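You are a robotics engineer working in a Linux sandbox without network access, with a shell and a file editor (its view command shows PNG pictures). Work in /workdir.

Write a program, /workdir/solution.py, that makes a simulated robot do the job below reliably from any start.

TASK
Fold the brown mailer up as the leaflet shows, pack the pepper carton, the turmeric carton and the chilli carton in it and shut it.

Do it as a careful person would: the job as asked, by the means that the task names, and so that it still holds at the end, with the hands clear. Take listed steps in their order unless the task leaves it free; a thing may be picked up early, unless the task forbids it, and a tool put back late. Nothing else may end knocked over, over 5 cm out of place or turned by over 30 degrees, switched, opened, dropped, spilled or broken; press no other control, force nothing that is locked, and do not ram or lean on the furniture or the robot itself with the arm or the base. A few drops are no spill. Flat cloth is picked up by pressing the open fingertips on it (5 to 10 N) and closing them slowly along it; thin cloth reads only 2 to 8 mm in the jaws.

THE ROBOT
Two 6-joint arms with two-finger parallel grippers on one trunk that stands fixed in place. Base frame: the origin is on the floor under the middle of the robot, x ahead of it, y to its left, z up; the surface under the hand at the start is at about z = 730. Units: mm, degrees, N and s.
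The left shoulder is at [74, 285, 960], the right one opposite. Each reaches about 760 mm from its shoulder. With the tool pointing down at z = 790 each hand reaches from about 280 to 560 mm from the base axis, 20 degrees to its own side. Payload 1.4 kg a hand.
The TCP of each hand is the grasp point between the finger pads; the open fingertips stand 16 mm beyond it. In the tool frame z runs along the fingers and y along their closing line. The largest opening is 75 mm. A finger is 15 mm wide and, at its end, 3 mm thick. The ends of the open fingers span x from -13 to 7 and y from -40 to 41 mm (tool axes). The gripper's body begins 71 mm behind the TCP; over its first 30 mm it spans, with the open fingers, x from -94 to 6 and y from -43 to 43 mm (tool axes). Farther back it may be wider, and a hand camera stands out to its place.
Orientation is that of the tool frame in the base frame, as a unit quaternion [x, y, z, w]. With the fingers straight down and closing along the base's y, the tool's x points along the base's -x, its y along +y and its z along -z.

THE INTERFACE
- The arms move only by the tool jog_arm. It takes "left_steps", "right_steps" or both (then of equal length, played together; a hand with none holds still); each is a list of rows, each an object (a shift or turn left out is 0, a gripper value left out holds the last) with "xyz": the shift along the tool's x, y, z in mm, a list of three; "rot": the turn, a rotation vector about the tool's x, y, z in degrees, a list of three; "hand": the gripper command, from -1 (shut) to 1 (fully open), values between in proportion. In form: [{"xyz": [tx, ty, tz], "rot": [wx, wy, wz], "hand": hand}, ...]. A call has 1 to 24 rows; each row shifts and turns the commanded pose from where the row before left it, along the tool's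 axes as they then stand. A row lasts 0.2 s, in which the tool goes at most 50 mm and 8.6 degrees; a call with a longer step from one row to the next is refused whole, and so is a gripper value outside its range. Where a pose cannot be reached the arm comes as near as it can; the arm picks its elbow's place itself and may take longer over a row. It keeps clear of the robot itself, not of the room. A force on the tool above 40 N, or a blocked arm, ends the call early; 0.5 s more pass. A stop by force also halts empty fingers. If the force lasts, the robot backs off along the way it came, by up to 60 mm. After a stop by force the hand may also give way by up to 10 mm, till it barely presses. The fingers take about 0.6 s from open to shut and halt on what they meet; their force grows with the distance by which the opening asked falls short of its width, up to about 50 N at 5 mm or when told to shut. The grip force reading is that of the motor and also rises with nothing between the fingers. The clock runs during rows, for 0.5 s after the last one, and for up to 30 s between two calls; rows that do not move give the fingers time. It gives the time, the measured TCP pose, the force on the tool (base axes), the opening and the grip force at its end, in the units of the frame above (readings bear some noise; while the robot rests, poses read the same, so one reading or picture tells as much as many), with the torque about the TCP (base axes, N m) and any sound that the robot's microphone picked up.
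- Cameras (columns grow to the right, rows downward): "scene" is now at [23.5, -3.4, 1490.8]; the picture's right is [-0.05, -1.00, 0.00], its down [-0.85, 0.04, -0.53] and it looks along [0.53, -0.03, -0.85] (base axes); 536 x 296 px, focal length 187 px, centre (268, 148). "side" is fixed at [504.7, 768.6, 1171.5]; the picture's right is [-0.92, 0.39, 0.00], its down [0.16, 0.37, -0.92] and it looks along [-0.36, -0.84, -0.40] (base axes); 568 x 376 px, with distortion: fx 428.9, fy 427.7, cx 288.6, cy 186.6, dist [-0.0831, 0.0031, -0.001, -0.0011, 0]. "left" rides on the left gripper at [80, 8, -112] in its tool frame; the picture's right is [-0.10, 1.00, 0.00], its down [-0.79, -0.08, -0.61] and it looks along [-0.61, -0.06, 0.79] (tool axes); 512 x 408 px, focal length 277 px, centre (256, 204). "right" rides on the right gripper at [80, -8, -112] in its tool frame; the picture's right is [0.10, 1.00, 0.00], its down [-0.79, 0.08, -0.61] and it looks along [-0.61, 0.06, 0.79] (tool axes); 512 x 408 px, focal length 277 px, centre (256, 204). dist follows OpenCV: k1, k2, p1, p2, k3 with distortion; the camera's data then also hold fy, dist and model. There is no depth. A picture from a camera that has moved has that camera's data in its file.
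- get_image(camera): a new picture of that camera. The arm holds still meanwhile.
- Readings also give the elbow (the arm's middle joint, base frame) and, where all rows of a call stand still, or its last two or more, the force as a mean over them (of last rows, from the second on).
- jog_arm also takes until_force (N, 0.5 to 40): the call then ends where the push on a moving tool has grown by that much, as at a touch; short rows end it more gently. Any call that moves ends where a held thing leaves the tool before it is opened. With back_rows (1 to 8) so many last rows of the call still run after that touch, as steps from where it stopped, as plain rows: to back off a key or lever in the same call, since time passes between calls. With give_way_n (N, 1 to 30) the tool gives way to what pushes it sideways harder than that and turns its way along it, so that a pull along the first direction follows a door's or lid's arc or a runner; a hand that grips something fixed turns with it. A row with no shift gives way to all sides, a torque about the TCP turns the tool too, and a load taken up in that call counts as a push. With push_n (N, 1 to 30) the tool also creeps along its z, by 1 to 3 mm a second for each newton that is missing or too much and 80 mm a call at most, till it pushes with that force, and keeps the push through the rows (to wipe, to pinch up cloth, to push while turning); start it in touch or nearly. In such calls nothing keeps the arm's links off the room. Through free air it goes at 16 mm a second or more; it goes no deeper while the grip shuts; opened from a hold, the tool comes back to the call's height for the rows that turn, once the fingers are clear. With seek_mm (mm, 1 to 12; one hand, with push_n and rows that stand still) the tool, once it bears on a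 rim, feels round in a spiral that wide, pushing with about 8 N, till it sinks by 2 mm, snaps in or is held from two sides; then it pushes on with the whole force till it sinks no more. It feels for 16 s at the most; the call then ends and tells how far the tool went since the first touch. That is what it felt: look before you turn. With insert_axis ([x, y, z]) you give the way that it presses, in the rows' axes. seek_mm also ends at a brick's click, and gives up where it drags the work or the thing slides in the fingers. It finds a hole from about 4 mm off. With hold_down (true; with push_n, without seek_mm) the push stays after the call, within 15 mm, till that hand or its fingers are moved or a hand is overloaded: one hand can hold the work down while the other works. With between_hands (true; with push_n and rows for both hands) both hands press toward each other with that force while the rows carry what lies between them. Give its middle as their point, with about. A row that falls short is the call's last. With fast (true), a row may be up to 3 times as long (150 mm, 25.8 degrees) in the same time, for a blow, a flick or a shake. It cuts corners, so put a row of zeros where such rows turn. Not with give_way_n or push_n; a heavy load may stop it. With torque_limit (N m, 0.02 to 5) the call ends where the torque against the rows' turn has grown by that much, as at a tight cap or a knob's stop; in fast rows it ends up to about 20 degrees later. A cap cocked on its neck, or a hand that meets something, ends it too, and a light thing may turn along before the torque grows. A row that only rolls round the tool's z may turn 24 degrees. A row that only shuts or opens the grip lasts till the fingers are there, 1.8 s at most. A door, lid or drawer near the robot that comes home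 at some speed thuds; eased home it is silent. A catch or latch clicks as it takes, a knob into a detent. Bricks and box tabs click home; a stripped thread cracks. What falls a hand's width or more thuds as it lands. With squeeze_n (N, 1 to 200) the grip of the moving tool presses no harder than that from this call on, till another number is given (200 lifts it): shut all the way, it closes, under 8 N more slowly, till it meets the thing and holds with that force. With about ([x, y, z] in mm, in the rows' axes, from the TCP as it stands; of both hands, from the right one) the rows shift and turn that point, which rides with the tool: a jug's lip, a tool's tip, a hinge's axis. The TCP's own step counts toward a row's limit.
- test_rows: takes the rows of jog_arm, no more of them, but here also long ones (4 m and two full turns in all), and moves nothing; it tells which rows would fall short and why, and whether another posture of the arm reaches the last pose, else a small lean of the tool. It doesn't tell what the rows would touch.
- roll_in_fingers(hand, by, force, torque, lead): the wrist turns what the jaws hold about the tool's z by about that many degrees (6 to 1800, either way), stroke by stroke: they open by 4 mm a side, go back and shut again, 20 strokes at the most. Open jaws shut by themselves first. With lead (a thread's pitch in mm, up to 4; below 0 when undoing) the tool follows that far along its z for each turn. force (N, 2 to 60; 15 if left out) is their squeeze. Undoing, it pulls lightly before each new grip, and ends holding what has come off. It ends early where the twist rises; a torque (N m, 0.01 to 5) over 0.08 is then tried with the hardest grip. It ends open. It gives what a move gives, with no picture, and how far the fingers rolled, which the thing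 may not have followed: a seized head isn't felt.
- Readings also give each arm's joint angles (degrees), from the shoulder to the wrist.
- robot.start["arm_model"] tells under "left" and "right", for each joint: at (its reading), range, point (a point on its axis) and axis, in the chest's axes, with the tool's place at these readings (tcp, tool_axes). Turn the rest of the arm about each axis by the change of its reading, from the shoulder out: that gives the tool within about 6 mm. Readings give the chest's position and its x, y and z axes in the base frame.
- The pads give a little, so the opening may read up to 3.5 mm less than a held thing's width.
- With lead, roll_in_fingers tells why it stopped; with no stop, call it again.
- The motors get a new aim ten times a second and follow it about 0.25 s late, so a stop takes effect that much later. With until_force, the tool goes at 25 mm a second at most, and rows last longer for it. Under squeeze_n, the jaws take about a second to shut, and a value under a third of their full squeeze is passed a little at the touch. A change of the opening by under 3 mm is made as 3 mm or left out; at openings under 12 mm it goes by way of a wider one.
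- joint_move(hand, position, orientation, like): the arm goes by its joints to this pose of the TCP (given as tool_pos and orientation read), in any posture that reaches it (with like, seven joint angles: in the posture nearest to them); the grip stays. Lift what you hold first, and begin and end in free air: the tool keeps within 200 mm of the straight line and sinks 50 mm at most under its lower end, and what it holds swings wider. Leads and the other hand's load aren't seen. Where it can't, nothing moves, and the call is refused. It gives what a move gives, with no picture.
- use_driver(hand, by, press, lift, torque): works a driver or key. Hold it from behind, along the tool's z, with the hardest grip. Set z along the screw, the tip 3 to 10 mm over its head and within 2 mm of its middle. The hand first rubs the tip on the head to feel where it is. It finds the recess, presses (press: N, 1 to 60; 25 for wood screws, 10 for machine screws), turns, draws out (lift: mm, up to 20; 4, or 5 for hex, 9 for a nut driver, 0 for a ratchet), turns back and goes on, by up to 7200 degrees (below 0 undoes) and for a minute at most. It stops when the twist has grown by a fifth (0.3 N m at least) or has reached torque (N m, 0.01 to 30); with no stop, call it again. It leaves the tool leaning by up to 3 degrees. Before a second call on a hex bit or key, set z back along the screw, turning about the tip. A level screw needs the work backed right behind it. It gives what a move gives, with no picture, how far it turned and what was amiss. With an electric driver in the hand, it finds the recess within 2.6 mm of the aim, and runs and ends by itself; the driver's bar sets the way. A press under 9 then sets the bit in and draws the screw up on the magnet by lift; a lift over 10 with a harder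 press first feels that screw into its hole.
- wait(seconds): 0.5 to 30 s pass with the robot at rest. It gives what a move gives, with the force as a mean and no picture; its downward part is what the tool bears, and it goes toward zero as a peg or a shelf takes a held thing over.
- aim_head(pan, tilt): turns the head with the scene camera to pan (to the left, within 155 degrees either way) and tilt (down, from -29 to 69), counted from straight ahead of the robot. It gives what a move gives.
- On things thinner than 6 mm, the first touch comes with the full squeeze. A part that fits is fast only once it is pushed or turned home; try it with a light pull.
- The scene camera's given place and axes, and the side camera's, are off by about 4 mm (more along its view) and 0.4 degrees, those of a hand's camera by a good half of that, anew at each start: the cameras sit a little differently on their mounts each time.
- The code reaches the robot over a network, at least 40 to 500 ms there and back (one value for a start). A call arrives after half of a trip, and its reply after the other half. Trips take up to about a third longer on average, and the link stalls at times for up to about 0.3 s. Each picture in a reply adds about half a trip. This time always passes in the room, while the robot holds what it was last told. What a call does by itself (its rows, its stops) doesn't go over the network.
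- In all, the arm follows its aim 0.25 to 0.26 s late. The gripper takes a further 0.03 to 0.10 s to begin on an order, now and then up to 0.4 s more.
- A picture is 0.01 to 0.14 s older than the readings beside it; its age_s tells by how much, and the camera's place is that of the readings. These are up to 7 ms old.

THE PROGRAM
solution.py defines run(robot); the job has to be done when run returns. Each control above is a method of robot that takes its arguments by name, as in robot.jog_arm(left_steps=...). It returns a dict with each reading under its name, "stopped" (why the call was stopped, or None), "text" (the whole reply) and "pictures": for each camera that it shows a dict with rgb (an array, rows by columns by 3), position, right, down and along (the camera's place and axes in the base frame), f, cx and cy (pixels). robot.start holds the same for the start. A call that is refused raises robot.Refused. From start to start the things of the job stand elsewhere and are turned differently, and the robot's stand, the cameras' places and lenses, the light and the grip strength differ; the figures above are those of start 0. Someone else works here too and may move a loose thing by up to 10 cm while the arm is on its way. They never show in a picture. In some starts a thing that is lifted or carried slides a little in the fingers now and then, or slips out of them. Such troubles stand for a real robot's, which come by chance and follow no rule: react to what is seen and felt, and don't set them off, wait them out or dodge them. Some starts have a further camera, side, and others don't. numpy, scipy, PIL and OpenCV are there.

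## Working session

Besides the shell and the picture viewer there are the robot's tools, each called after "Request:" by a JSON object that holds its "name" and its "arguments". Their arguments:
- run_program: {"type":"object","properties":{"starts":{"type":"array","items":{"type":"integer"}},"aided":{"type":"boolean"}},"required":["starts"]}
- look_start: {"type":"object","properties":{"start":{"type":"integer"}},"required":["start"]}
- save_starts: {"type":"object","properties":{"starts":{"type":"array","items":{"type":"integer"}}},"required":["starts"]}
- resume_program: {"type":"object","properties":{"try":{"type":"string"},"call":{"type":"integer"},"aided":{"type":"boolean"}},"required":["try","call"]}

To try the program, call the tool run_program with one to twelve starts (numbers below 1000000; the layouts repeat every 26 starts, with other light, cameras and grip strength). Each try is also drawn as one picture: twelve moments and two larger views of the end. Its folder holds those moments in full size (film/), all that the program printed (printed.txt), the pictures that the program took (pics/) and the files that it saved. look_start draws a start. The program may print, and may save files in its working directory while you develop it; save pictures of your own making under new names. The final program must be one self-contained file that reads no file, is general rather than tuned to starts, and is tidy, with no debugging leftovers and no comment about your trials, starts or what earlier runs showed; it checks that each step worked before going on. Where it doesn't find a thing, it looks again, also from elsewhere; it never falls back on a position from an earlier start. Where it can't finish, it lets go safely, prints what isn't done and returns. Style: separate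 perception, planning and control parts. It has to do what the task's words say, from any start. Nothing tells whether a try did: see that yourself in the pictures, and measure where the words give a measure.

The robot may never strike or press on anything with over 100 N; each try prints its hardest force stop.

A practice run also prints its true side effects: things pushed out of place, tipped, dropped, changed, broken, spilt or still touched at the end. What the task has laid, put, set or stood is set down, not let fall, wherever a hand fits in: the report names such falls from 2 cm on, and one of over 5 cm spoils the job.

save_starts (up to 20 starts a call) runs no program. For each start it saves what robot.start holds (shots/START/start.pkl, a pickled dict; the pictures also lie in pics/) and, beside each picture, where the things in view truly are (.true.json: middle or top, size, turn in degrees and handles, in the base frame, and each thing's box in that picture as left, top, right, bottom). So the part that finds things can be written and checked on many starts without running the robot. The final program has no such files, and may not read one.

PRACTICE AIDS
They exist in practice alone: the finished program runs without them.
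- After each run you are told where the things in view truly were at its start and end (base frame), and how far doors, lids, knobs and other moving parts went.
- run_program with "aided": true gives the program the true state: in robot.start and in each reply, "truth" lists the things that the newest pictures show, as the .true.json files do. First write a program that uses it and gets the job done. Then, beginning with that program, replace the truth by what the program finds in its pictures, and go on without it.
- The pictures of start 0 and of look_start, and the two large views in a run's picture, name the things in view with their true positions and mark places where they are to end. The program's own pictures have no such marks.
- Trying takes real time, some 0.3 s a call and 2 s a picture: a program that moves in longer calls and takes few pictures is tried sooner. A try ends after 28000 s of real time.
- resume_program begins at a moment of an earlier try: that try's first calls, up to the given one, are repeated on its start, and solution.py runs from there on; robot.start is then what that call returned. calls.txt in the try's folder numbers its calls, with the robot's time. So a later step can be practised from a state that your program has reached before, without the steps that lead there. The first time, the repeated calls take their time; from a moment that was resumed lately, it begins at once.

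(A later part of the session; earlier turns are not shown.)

View /workdir/v/a.png

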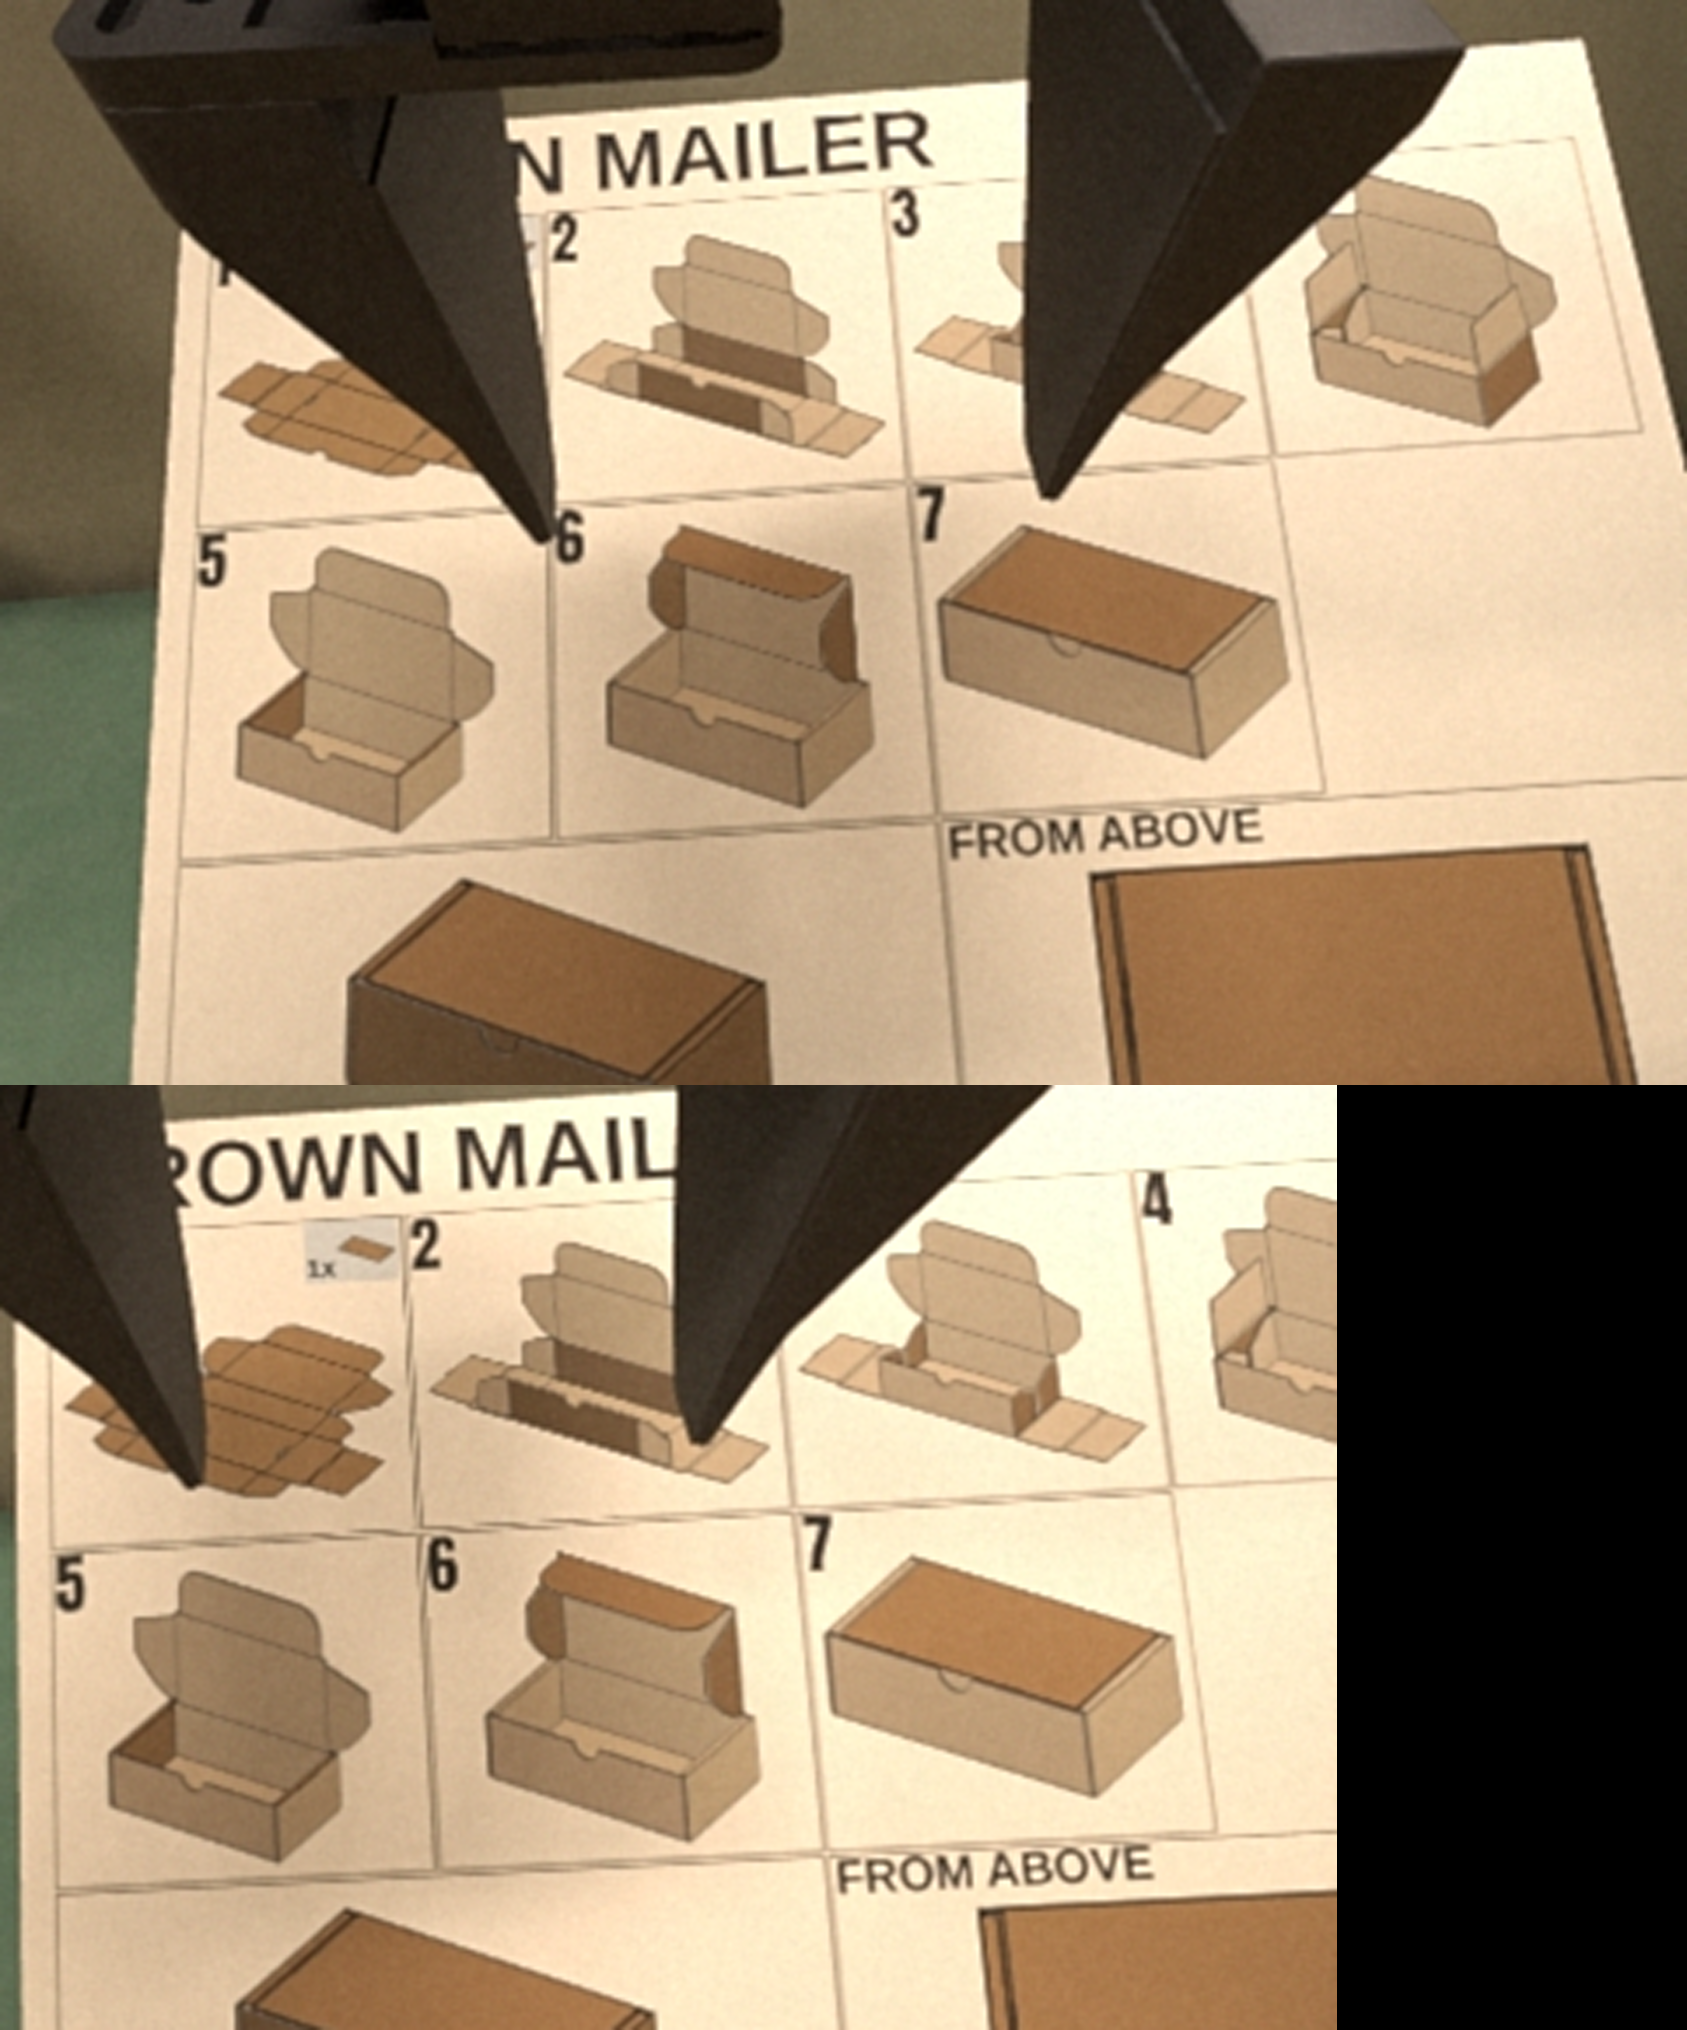

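View /workdir/v/b.png

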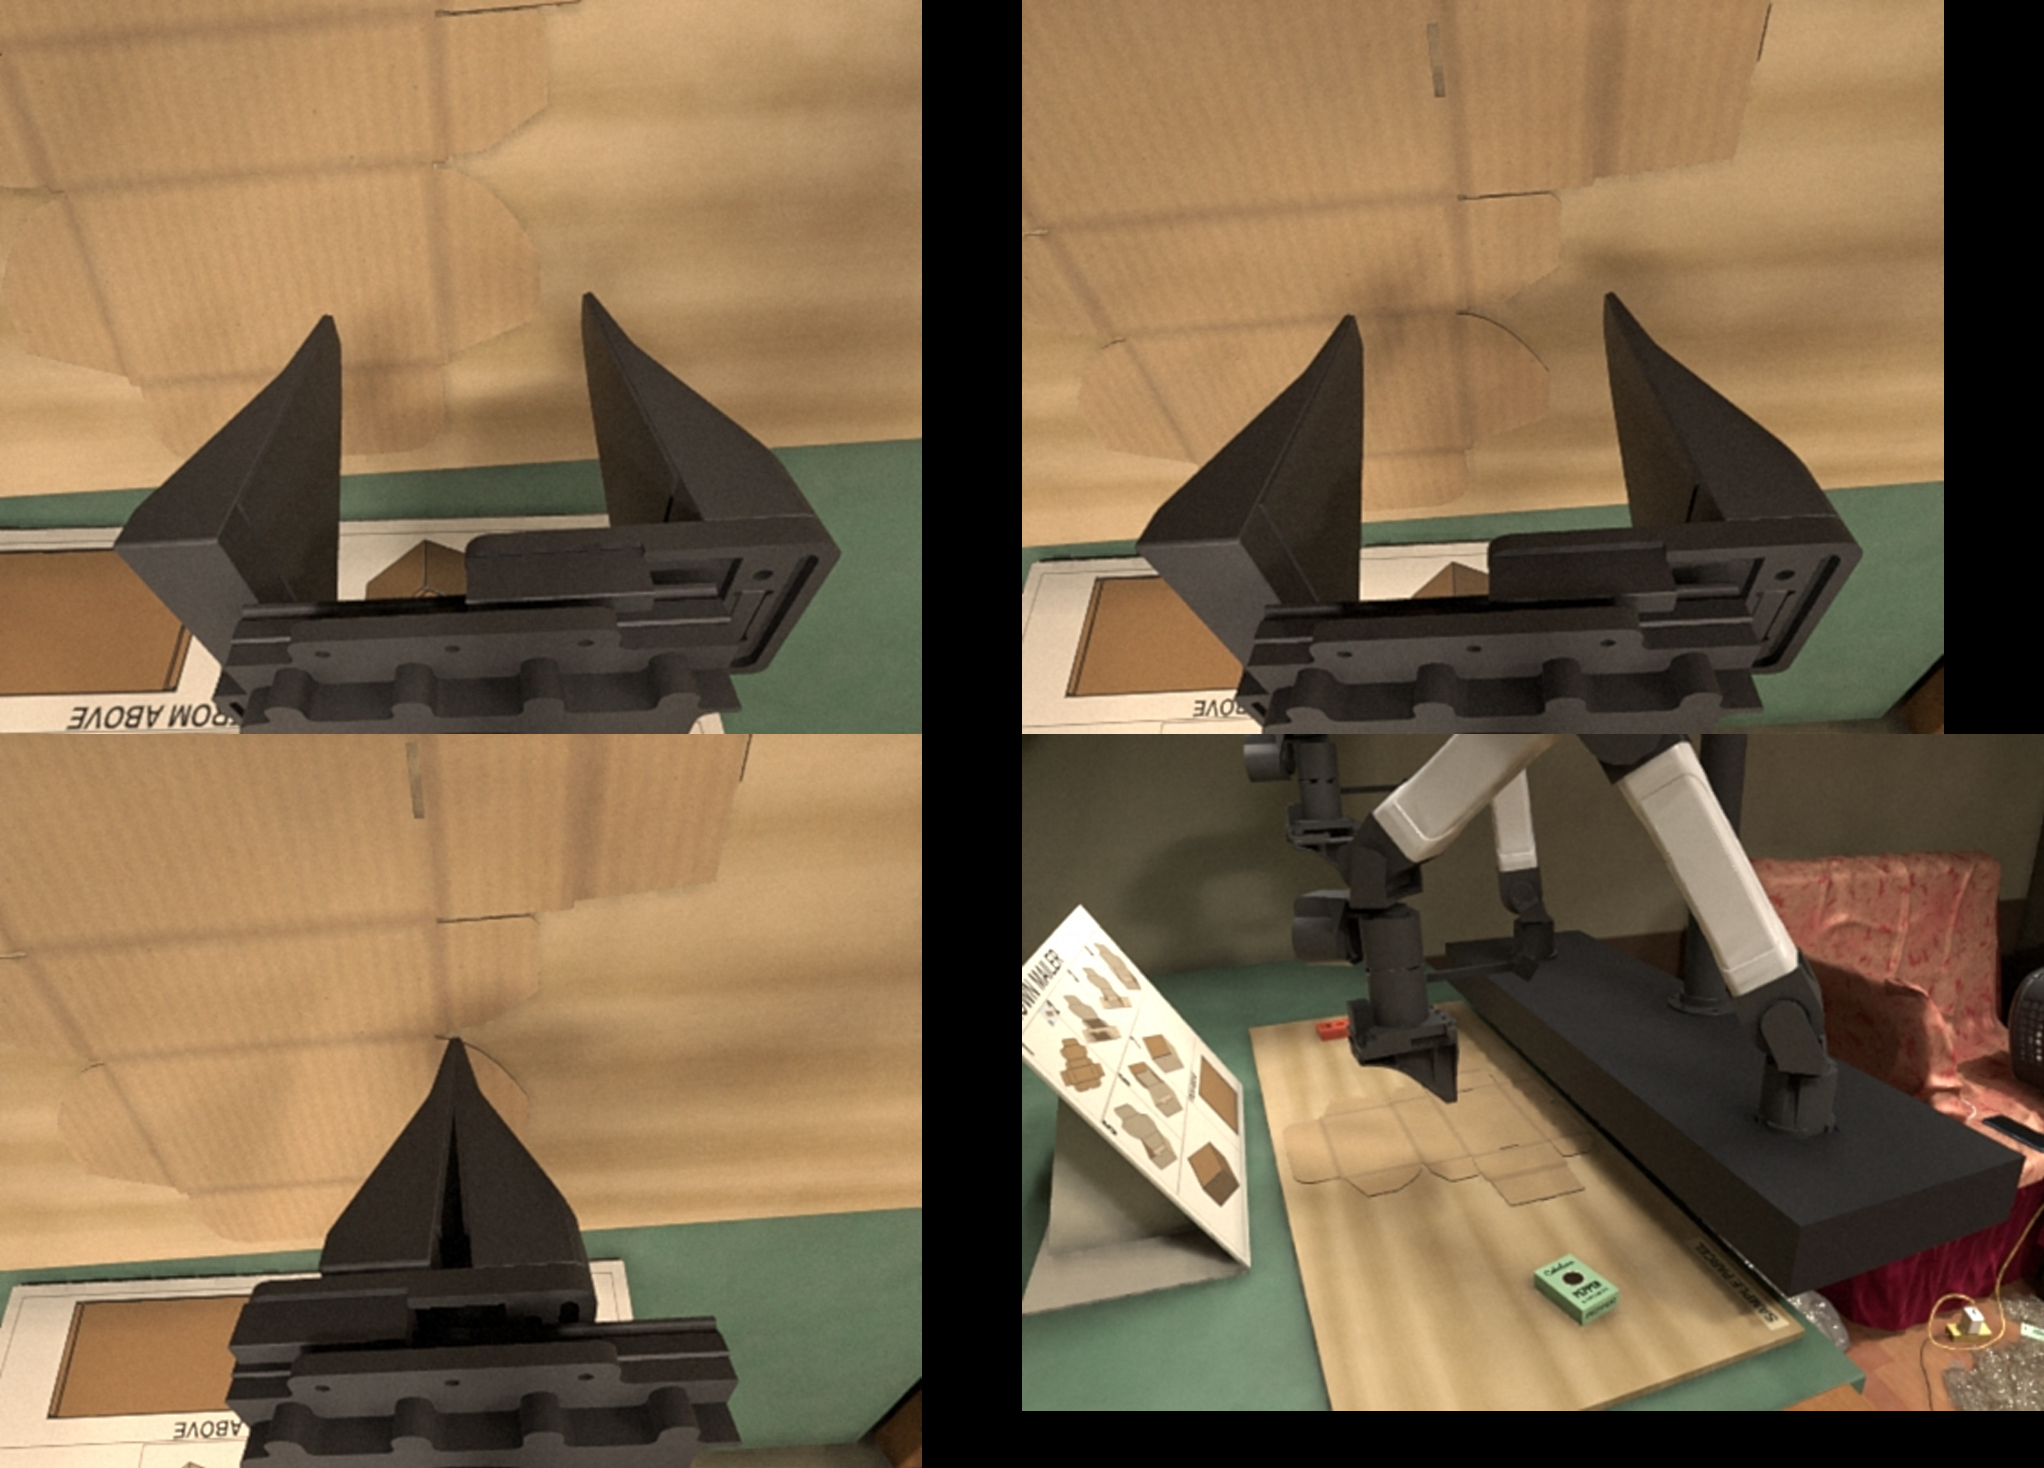

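```bash
cd /workdir; pip list 2>/dev/null | head -40; which gcc g++ cc; python3 - <<'E'
import cv2,numpy as np
from scipy.spatial.transform import Rotation as Rot
K=np.array([[276.9,0,256],[0,276.9,204],[0,0,1]])
def rel(a,b):
    A=cv2.imread(f'runs/003_start0/pics/{a}_left.png',0);B=cv2.imread(f'runs/003_start0/pics/{b}_left.png',0)
    m=cv2.erode((cv2.GaussianBlur(A,(0,0),3)>120).astype(np.uint8),np.ones((5,5)))
    s=cv2.SIFT_create(contrastThreshold=0.02);ka,da=s.detectAndCompute(A,m);kb,db=s.detectAndCompute(B,None)
    M=[x for x,y in cv2.BFMatcher().knnMatch(da,db,k=2) if x.distance<.7*y.distance]
    pa=np.float32([ka[x.queryIdx].pt for x in M]);pb=np.float32([kb[x.trainIdx].pt for x in M])
    H,inl=cv2.findHomography(pa,pb,cv2.RANSAC,1.0)
    print(a,b,len(M),inl.sum(),np.median(pb-pa,0))
    n,Rs,ts,ns=cv2.decomposeHomographyMat(H,K)
    for R,t,nn in zip(Rs,ts,ns):
        if nn[2]>=0: print('  ',Rot.from_matrix(R).as_rotvec(degrees=True).round(2),(t.ravel()*280).round(1),nn.ravel().round(2))
rel('010','012');rel('012','014')
E
```

```text
010 012 216 178 [  4.13398 -24.08921]
   [2.64 0.52 1.41] [ 0.3 -9.4  2.1] [-0.02 -0.05  1.  ]
   [4.5  0.55 1.43] [-0.1 -1.1  9.6] [-0.   -0.96  0.27]
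012 014 353 317 [ 0.0344696  -0.00137329]
   [0.01 0.02 0.  ] [0. 0. 0.] [0. 0. 0.]which: no gcc in (/usr/local/sbin:/usr/local/bin:/usr/sbin:/usr/bin:/sbin:/bin)
which: no g++ in (/usr/local/sbin:/usr/local/bin:/usr/sbin:/usr/bin:/sbin:/bin)
which: no cc in (/usr/local/sbin:/usr/local/bin:/usr/sbin:/usr/bin:/sbin:/bin)
```

```bash
cd /workdir; mkdir -p src; cat > src/kin.py <<'E'
import numpy as np
import cv2
from scipy.spatial.transform import Rotation as Rot


def unit(v):
    v = np.asarray(v, float)
    return v / np.linalg.norm(v)


def rot(axis, deg):
    return cv2.Rodrigues(unit(axis) * np.radians(deg))[0]


def rotvec(R):
    return Rot.from_matrix(R).as_rotvec(degrees=True)


def from_rotvec(w):
    return cv2.Rodrigues(np.radians(np.asarray(w, float)))[0]


def pose(R=np.eye(3), p=(0, 0, 0)):
    T = np.eye(4)
    T[:3, :3] = R
    T[:3, 3] = p
    return T


def inv(T):
    return pose(T[:3, :3].T, -T[:3, :3].T @ T[:3, 3])


def apply(T, pts):
    return np.asarray(pts, float) @ T[:3, :3].T + T[:3, 3]


def turn_about(point, axis, deg):
    R = rot(axis, deg)
    return pose(R, np.asarray(point, float) - R @ point)


def wrap(deg):
    return (deg + 180.0) % 360.0 - 180.0


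X, Y, Z = np.eye(3)


class Kinematics:
    """Forward and inverse kinematics of one arm, from the robot's own arm model."""
    USED = [0, 1, 3, 4, 5, 6]

    def __init__(self, model, chest):
        pick = lambda key: np.array(model[key], float)[self.USED]
        self.at, self.limits = pick('at'), pick('range')
        self.points = pick('point') + chest
        self.axes = np.array([unit(a) for a in pick('axis')])
        U, _, Vt = np.linalg.svd(np.array(model['tool_axes']).T)
        self.home = pose(U @ Vt, np.array(model['tcp']) + chest)
        p, a = self.points, self.axes
        self.base = p[0]
        self.sign = np.sign(a[0][2])
        out = np.cross(a[1], Z)
        flat = lambda q: np.array([(q - self.base) @ out, q[2]])
        wrist = p[4] + a[4] * ((p[5] - p[4]) @ a[4])
        self.wrist = apply(inv(self.home), wrist)
        self.shoulder = flat(p[1])
        links = np.diff([flat(p[1]), flat(p[2]), flat(p[3]), flat(wrist)], axis=0)
        self.lengths = np.linalg.norm(links, axis=1)
        self.zero = np.zeros(6)
        self.zero = self.at - self.ik(self.home)

    def frames(self, q):
        """The displacement of each link from the model's posture."""
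        T, out = np.eye(4), []
        for point, axis, angle in zip(self.points, self.axes, np.asarray(q) - self.at):
            T = T @ turn_about(point, axis, angle)
            out.append(T)
        return out

    def fk(self, q):
        return self.frames(q)[-1] @ self.home

    def ik(self, T):
        """Elbow-up joint angles for a tool pose, or None where it is too far."""
        R = T[:3, :3]
        w = R @ self.wrist + T[:3, 3] - self.base
        heading = np.arctan2(w[1], w[0])
        out = np.array([np.cos(heading), np.sin(heading), 0.0])
        side = np.array([-out[1], out[0], 0.0])
        z = R[:, 2]
        pitch = np.arctan2(z @ out, z[2]) % (2 * np.pi)
        a, b, c = self.lengths
        d = np.array([w @ out - c * np.sin(pitch), w[2] + self.base[2] - c * np.cos(pitch)]) - self.shoulder
        n = np.hypot(*d)
        if not abs(a - b) < n < a + b:
            return None
        upper = np.arctan2(d[0], d[1]) - np.arccos((a * a + n * n - b * b) / (2 * a * n))
        elbow = np.pi - np.arccos((a * a + b * b - n * n) / (2 * a * b))
        swing = np.arcsin(np.clip(z @ side, -1, 1))
        straight = out * np.cos(pitch) - Z * np.sin(pitch)
        roll = np.arctan2(np.cross(straight, R[:, 0]) @ z, straight @ R[:, 0])
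        q = np.degrees([self.sign * heading, upper, elbow, pitch - upper - elbow, self.sign * swing, self.sign * roll])
        return q + self.zero

    def margin(self, T):
        """Degrees left to the nearest joint limit at this pose; far below zero out of reach."""
        q = self.ik(T)
        if q is None:
            return -99.0
        room = np.minimum(q - self.limits[:, 0], self.limits[:, 1] - q)
        room[2] -= 20.0
        return float(room.min())
E
python3 - <<'E'
import sys,pickle; sys.path.insert(0,'src')
from kin import *
for s in [0,3,10]:
  st=pickle.load(open(f'shots/{s}/start.pkl','rb'))
  for h in ['left','right']:
    k=Kinematics(st['arm_model'][h],np.array(st['chest position']))
    print(h,k.zero.round(2),k.wrist.round(1),k.lengths.round(1),k.shoulder.round(1))
    rng=np.random.default_rng(0)
    for i in range(3):
        q=k.at+rng.uniform(-30,30,6); print('  ',(k.ik(k.fk(q))-q).round(2))
E
```

```text
left [ 0.000e+00  1.000e-02  1.377e+01 -1.377e+01  9.046e+01  1.000e-02] [ -44.1    0.  -166.2] [263.9 252.3  74.1] [ 20.  960.1]
   [-0.000e+00 -0.000e+00  1.000e-02 -1.000e-02 -3.758e+01  1.000e-02]
   [ -0.     0.    -0.    -0.   -37.91   0.  ]
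   [ -0.    -0.     0.    -0.   -43.58   0.  ]
right [ 1.000e-02  0.000e+00  1.377e+01 -1.377e+01  8.932e+01  0.000e+00] [ -44.     0.  -166.3] [264.  252.3  74. ] [ 20.  960.1]
   [-0.000e+00 -0.000e+00  1.000e-02 -1.000e-02 -3.758e+01  1.000e-02]
   [  0.     0.    -0.    -0.   -37.91   0.  ]
   [-1.000e-02 -0.000e+00  0.000e+00 -1.000e-02 -4.357e+01 -0.000e+00]
left [ 1.000e-02  1.000e-02  1.375e+01 -1.377e+01  8.939e+01  1.000e-02] [ -44.     0.  -166.3] [264.  252.3  74. ] [ 20. 960.]
   [-0.000e+00 -0.000e+00  2.000e-02 -1.000e-02 -3.759e+01  1.000e-02]
   [ 0.000e+00  1.000e-02 -1.000e-02  0.000e+00 -3.791e+01  0.000e+00]
   [ -0.    -0.     0.    -0.   -43.58  -0.  ]
right [ 1.000e-02 -1.000e-02  1.375e+01 -1.374e+01  8.930e+01  0.000e+00] [ -44.     0.  -166.3] [264.  252.2  74. ] [ 20. 960.]
   [-0.000e+00 -0.000e+00 -0.000e+00  1.000e-02 -3.759e+01  0.000e+00]
   [ 0.00e+00  0.00e+00  0.00e+00 -1.00e-02 -3.79e+01  0.00e+00]
   [ -0.    -0.     0.    -0.   -43.58  -0.  ]
left [-0.000e+00  1.000e-02  1.375e+01 -1.376e+01  8.940e+01 -0.000e+00] [ -44.     0.  -166.2] [264.  252.3  74.1] [ 20.  960.2]
   [-0.000e+00 -0.000e+00  1.000e-02 -1.000e-02 -3.759e+01 -0.000e+00]
   [ -0.   -0.   -0.    0.  -37.9  -0. ]
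   [ -0.     0.    -0.    -0.   -43.58  -0.  ]
right [ 1.000e-02 -2.000e-02  1.378e+01 -1.376e+01  9.093e+01  1.000e-02] [ -44.    -0.  -166.4] [264.1 252.2  74. ] [ 19.9 960.2]
   [ -0.    -0.    -0.     0.   -37.59   0.  ]
   [  0.     0.     0.    -0.   -37.91   0.  ]
   [ -0.    -0.     0.    -0.   -43.58  -0.  ]
```

```bash
cd /workdir; sed -i 's/self.sign \* swing/-self.sign * swing/' src/kin.py; cat > src/x_base.py <<'E'

import pickle


def tool(z, x_hint):
    z = unit(z)
    x = unit(np.asarray(x_hint, float) - z * (np.asarray(x_hint, float) @ z))
    return np.column_stack([x, np.cross(z, x), z])


class Rig:
    def __init__(self, robot):
        self.robot = robot
        self.last = robot.start
        chest = np.array(robot.start['chest position'])
        self.kin = {h: Kinematics(robot.start['arm_model'][h], chest) for h in ('left', 'right')}
        self.cmd = {h: self.read(h) for h in self.kin}
        self.log = []

    def read(self, h):
        return pose(Rot.from_quat(self.last[h + '_orientation']).as_matrix(), self.last[h + '_tool_pos'])

    def force(self, h):
        return np.array(self.last.get(h + '_mean force', self.last[h + '_contact_force']))

    def keep(self, r, tag):
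        if 'time' in r:
            self.last = r
        d = {k: v for k, v in r.items() if k not in ('text', 'pictures')}
        d['tag'] = tag
        d['cmd'] = {h: T.copy() for h, T in self.cmd.items()}
        self.log.append(d)
        return r

    def joint(self, h, T):
        r = self.robot.joint_move(hand=h, position=T[:3, 3].tolist(), orientation=Rot.from_matrix(T[:3, :3]).as_quat().tolist())
        self.cmd[h] = T.copy()
        return self.keep(r, 'joint')

    def rows(self, h, way, mm, deg):
        out, T = [], self.cmd[h]
        for G in way:
            w = rotvec(T[:3, :3].T @ G[:3, :3])
            n = max(1, int(np.ceil(max(np.linalg.norm(G[:3, 3] - T[:3, 3]) / mm, np.linalg.norm(w) / deg))))
            out += [pose(T[:3, :3] @ from_rotvec(w * k / n), T[:3, 3] + (G[:3, 3] - T[:3, 3]) * k / n) for k in range(1, n + 1)]
            T = G
        return out

    def move(self, ways, mm=25.0, deg=7.0, grip=None, rest=0, **opt):
        seq = {h: self.rows(h, w if isinstance(w, list) else [w], mm, deg) for h, w in ways.items()}
        n = max(len(s) for s in seq.values()) + rest
        for h in seq:
            seq[h] += [seq[h][-1]] * (n - len(seq[h]))
        for a in range(0, n, 24):
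            args = {}
            for h, s in seq.items():
                rows = []
                for G in s[a:a + 24]:
                    D = inv(self.cmd[h]) @ G
                    rows.append({'xyz': D[:3, 3].tolist(), 'rot': rotvec(D[:3, :3]).tolist()})
                    self.cmd[h] = G.copy()
                if grip and h in grip:
                    rows[0]['hand'] = float(grip[h])
                args[h + '_steps'] = rows
            r = self.keep(self.robot.jog_arm(**args, **opt), 'move')
            if r['stopped']:
                print('STOPPED', r['stopped'])
                for h in seq:
                    self.cmd[h] = self.read(h)
                break
        return r

    def wait(self, s):
        return self.keep(self.robot.wait(seconds=s), 'wait')

    def shot(self, cam, tag=''):
        r = self.robot.get_image(camera=cam)
        self.keep(r, 'shot')
        self.log[-1].update(cam=cam, pic=r['pictures'][cam], name=tag, state={k: v for k, v in self.last.items() if k not in ('text', 'pictures', 'truth')})
        return r

    def save(self):
        pickle.dump({'log': self.log, 'start': self.robot.start}, open('log.pkl', 'wb'))


def truth_frame(r):
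    t = [t for t in r['truth'] if t['name'] == 'brown mailer'][0]
    return pose(rot(Z, t['yaw']), t['centre'])
E
cat > src/e1.py <<'E'

def run(robot):
    g = Rig(robot)
    M = truth_frame(robot.start)
    print(M)
    park = {'left': pose(tool(-Z, -X), [250, 380, 1000]), 'right': pose(tool(-Z, -X), [250, -400, 1000])}
    rng = np.random.default_rng(1)
    for h in park:
        g.joint(h, park[h])
    g.wait(0.5); g.shot('scene')
    for h in park:
        n = 0
        k = g.kin[h]
        while n < 22:
            look = apply(M, [rng.uniform(-170, 170), rng.uniform(-90, 170), 0])
            out = unit((look - k.base) * [1, 1, 0])
            side = np.cross(Z, out)
            z = rot(side, -rng.uniform(-10, 40)) @ rot(out, rng.uniform(-20, 20)) @ -Z
            R = tool(z, -out) @ rot(Z, rng.uniform(-70, 70))
            ray = R @ unit([-0.35, 0, 0.93])
            p = look - ray * rng.uniform(190, 260) - R @ [80, 0, -112]
            T = pose(R, p)
            if k.margin(T) < 5 or p[2] < 790 or apply(inv(M), p)[1] > 170: continue
            try:
                g.joint(h, pose(R, p + [0, 0, 30]))
            except robot.Refused:
                continue
            g.move({h: T}, grip={h: 1 if n % 2 else -1})
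            g.shot(h, 'a')
            if n % 4 == 0:
                g.wait(1.0); g.shot(h, 'b')
            n += 1
        g.joint(h, park[h])
    g.save()
E
cat > tools/mk.sh <<'E'
#!/bin/bash
cd /workdir; cat "$@" > solution.py; python3 -c "import ast;ast.parse(open('/workdir/solution.py').read())"; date
E
chmod +x tools/mk.sh; tools/mk.sh src/kin.py src/x_base.py src/e1.py
```

```text
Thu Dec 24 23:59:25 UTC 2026
```

Request:
{"name": "run_program", "arguments": {"starts": [1], "aided": true}}

```text
start 1: the program ran to its end; ended at 183 s after 162 calls; force stops 1, the hardest at 50 N; side effects: none; picture: runs/004_start1/film.png
truly, at the start (base frame, mm): brown mailer middle [401.0, 5.0, 741.0], turned -45.0 degrees; pepper carton middle [256.0, 248.0, 748.0], turned -132.0 degrees; brown mailer inside top [404.0, 8.0, 742.0], turned -45.0 degrees; turmeric carton middle [552.0, -187.0, 748.0], turned -11.0 degrees; chilli carton middle [677.0, -146.0, 748.0], turned -64.0 degrees; brown mailer front wall middle [350.0, -46.0, 741.0], turned to 0.0 degrees (shut 90.0, open 0.0); brown mailer right front ear middle [424.0, -117.0, 741.0], turned to -0.0 degrees (shut 90.0, open 0.0); brown mailer left inner wall middle [282.0, 124.0, 741.0], turned to -0.0 degrees (shut 90.0, open 0.0); brown mailer left wall top middle [302.0, 104.0, 741.0], turned to -0.0 degrees (shut 90.0, open 0.0); brown mailer left outer wall middle [322.0, 84.0, 741.0], turned to 0.0 degrees (shut 90.0, open 0.0); brown mailer left back ear middle [378.0, 128.0, 741.0], turned to 0.0 degrees (shut 90.0, open 0.0); brown mailer left front ear middle [278.0, 28.0, 741.0], turned to -0.0 degrees (shut 90.0, open 0.0); brown mailer left lid wing middle [434.0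, 175.0, 741.0], turned to 0.0 degrees (shut 90.0, open 0.0); brown mailer right outer wall middle [480.0, -74.0, 741.0], turned to 0.0 degrees (shut 90.0, open 0.0); brown mailer right wall top middle [500.0, -94.0, 741.0], turned to -0.0 degrees (shut 90.0, open 0.0); brown mailer back wall middle [452.0, 56.0, 741.0], turned to -0.0 degrees (shut 90.0, open 0.0)
truly, at the end (base frame, mm): brown mailer middle [401.0, 5.0, 741.0], turned -45.0 degrees; pepper carton middle [256.0, 248.0, 748.0], turned -132.0 degrees; brown mailer inside top [404.0, 8.0, 742.0], turned -45.0 degrees; turmeric carton middle [552.0, -187.0, 748.0], turned -11.0 degrees; chilli carton middle [677.0, -146.0, 748.0], turned -64.0 degrees; brown mailer left inner wall middle [282.0, 124.0, 741.0], turned to -0.0 degrees (shut 90.0, open 0.0); brown mailer left lid wing middle [434.0, 175.0, 741.0], turned to 0.0 degrees (shut 90.0, open 0.0); brown mailer left wall top middle [302.0, 104.0, 741.0], turned to -0.0 degrees (shut 90.0, open 0.0); brown mailer left back ear middle [378.0, 128.0, 741.0], turned to 0.0 degrees (shut 90.0, open 0.0); brown mailer left outer wall middle [322.0, 84.0, 741.0], turned to 0.0 degrees (shut 90.0, open 0.0); kitchen scale middle [141.0, 707.0, 769.0], turned -45.0 degrees; brown mailer right front ear middle [424.0, -117.0, 741.0], turned to -0.0 degrees (shut 90.0, open 0.0); brown mailer left front ear middle [278.0, 28.0, 741.0], turned to -0.0 degrees (shut 90.0, open 0.0); brown mailer front wall middle [350.0, -46.0, 741.0], turned to 0.0 degrees (shut 90.0, open 0.0)
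truly, parts that move: brown mailer front wall turns from 90 (shut) to 0 (open) degrees: 0 at the start, 0 to 0 on the way, 0 at the end; brown mailer right front ear turns from 90 (shut) to 0 (open) degrees: -0 at the start, -0 to -0 on the way, -0 at the end; brown mailer left inner wall turns from 90 (shut) to 0 (open) degrees: -0 at the start, -0 to -0 on the way, -0 at the end; brown mailer left wall top turns from 90 (shut) to 0 (open) degrees: -0 at the start, -0 to -0 on the way, -0 at the end; brown mailer left outer wall turns from 90 (shut) to 0 (open) degrees: 0 at the start, 0 to 0 on the way, 0 at the end; brown mailer left back ear turns from 90 (shut) to 0 (open) degrees: 0 at the start, 0 to 0 on the way, 0 at the end; brown mailer left front ear turns from 90 (shut) to 0 (open) degrees: -0 at the start, -0 to -0 on the way, -0 at the end; brown mailer left lid wing turns from 90 (shut) to 0 (open) degrees: 0 at the start, 0 to 0 on the way, 0 at the end
[[ 7.07106781e-01  7.07106781e-01  0.00000000e+00  4.01000000e+02]
 [-7.07106781e-01  7.07106781e-01  0.00000000e+00  5.00000000e+00]
 [ 0.00000000e+00  0.00000000e+00  1.00000000e+00  7.41000000e+02]
 [ 0.00000000e+00  0.00000000e+00  0.00000000e+00  1.00000000e+00]]
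STOPPED stopped in row 2 (left hand): the force on the tool passed its limit at 50 N (the readings are from after the stop) (hand on the robot's body); the commanded pose is now the measured one
```

```bash
cd /workdir; ls runs; ls runs/*start1
```

```text
003_start0
004_start1
calls.txt
film
film.png
log.pkl
pics
printed.txt
solution.py
```

```bash
cd /workdir; cat > tools/dev.py <<'E'
import sys,pickle,glob; sys.path.insert(0,'/workdir/src')
from kin import *
np.set_printoptions(suppress=True,precision=2,linewidth=170)
def load(n):
    return pickle.load(open(glob.glob(f'/workdir/runs/{n:03d}_*/log.pkl')[0],'rb'))
def campose(p):
    R=np.column_stack([p['right'],p['down'],p['along']]); U,_,V=np.linalg.svd(R)
    return pose(U@V,p['position'])
def Kof(p): return np.array([[p['f'],0,p['cx']],[0,p.get('fy',p['f']),p['cy']],[0,0,1.]])
def truthM(tr):
    t=[t for t in tr if t['name']=='brown mailer'][0]
    return pose(rot(Z,t['yaw']),t['centre'])
def ortho(p,C,s=2.0,box=(-230,-130,230,270),z=0.8):
    # C: camera in mailer frame
    W=inv(C); H=Kof(p)@np.column_stack([W[:3,0],W[:3,1],W[:3,3]+z*W[:3,2]])
    A=np.array([[1/s,0,box[0]],[0,-1/s,box[3]],[0,0,1]])
    return cv2.warpPerspective(p['rgb'],H@A,(int((box[2]-box[0])*s),int((box[3]-box[1])*s)),flags=cv2.WARP_INVERSE_MAP|cv2.INTER_LINEAR)
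def tile(ims,cols,out,sc=1):
    ims=[cv2.resize(i,None,fx=sc,fy=sc,interpolation=cv2.INTER_CUBIC if sc>1 else cv2.INTER_AREA) if sc!=1 else i for i in ims]
    ims=[np.dstack([i]*3) if i.ndim==2 else i for i in ims]
    h=max(i.shape[0] for i in ims); w=max(i.shape[1] for i in ims)
    M=np.zeros(((len(ims)+cols-1)//cols*h,cols*w,3),np.uint8)
    for k,i in enumerate(ims): M[k//cols*h:k//cols*h+i.shape[0],k%cols*w:k%cols*w+i.shape[1]]=i
    cv2.imwrite('/workdir/v/'+out+'.png',M[...,::-1])
E
python3 - <<'E'
import sys; sys.path.insert(0,'tools')
from dev import *
L=load(4); M=truthM(L['start']['truth'])
S=[e for e in L['log'] if e['tag']=='shot']
print(len(S))
ims=[]
for e in S[:1]+S[1:24:3]:
    p=e['pic']; rgb=p['rgb']; f=cv2.GaussianBlur(rgb.astype(np.float32),(0,0),1.5)+2
    c=np.log(f[...,0])-1.45*np.log(f[...,1])+0.45*np.log(f[...,2])
    m=np.median(c[(f[...,0]>f[...,1])&(f[...,0]>100)])
    ims+= [rgb,np.clip((c-m)*1800+128,0,255).astype(np.uint8)]
tile(ims[:12],4,'a',0.9)
E
```

```text
57
```

View /workdir/v/a.png

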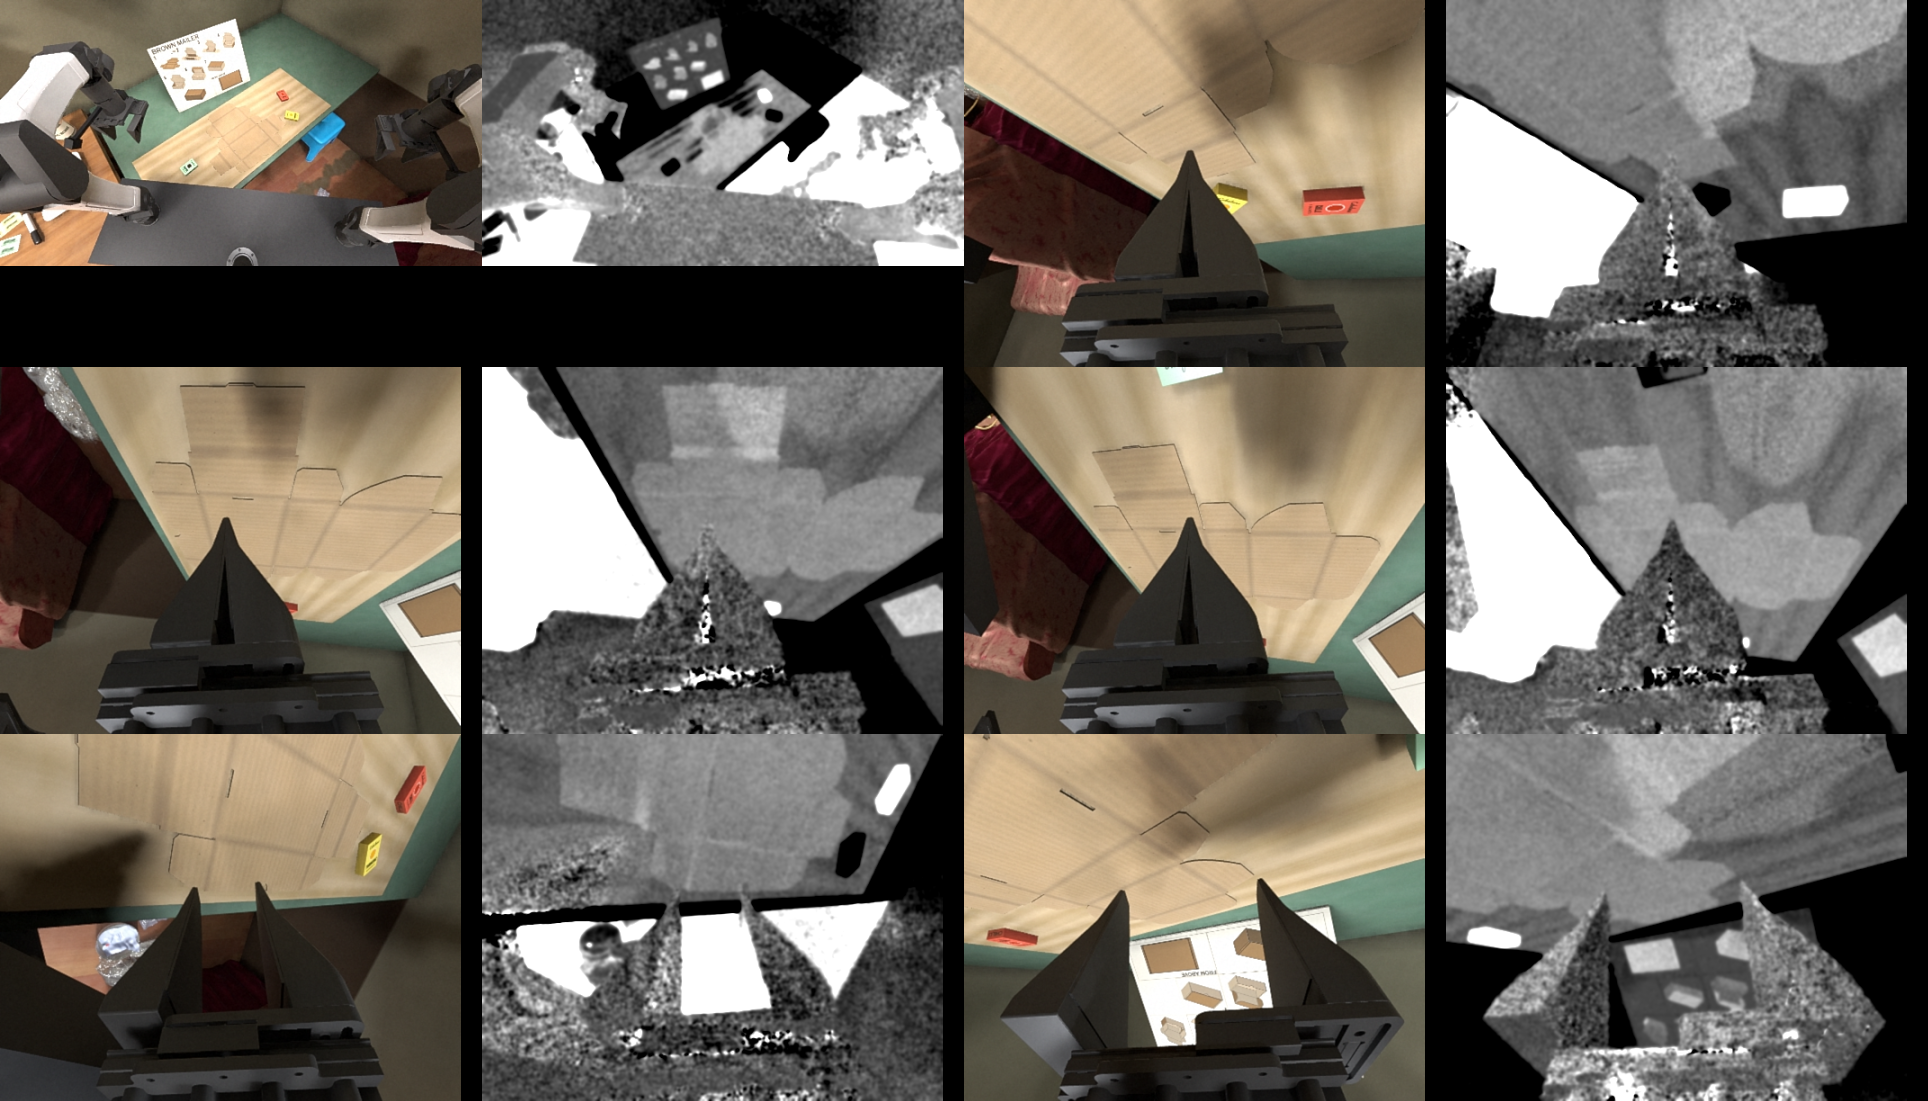

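```bash
cd /workdir; python3 - <<'E'
import sys; sys.path.insert(0,'tools')
from dev import *
L=load(4); M=truthM(L['start']['truth'])
S=[e for e in L['log'] if e['tag']=='shot']
ims=[]
for i,e in enumerate(S):
    if e['name']=='b' or i==0: continue
    p=e['pic']; o=ortho(p,inv(M)@campose(p),0.56)
    cv2.putText(o,str(i),(2,14),0,0.5,(255,255,255),1); ims.append(o)
tile(ims,8,'a')
E
```

```text
(no output)
```

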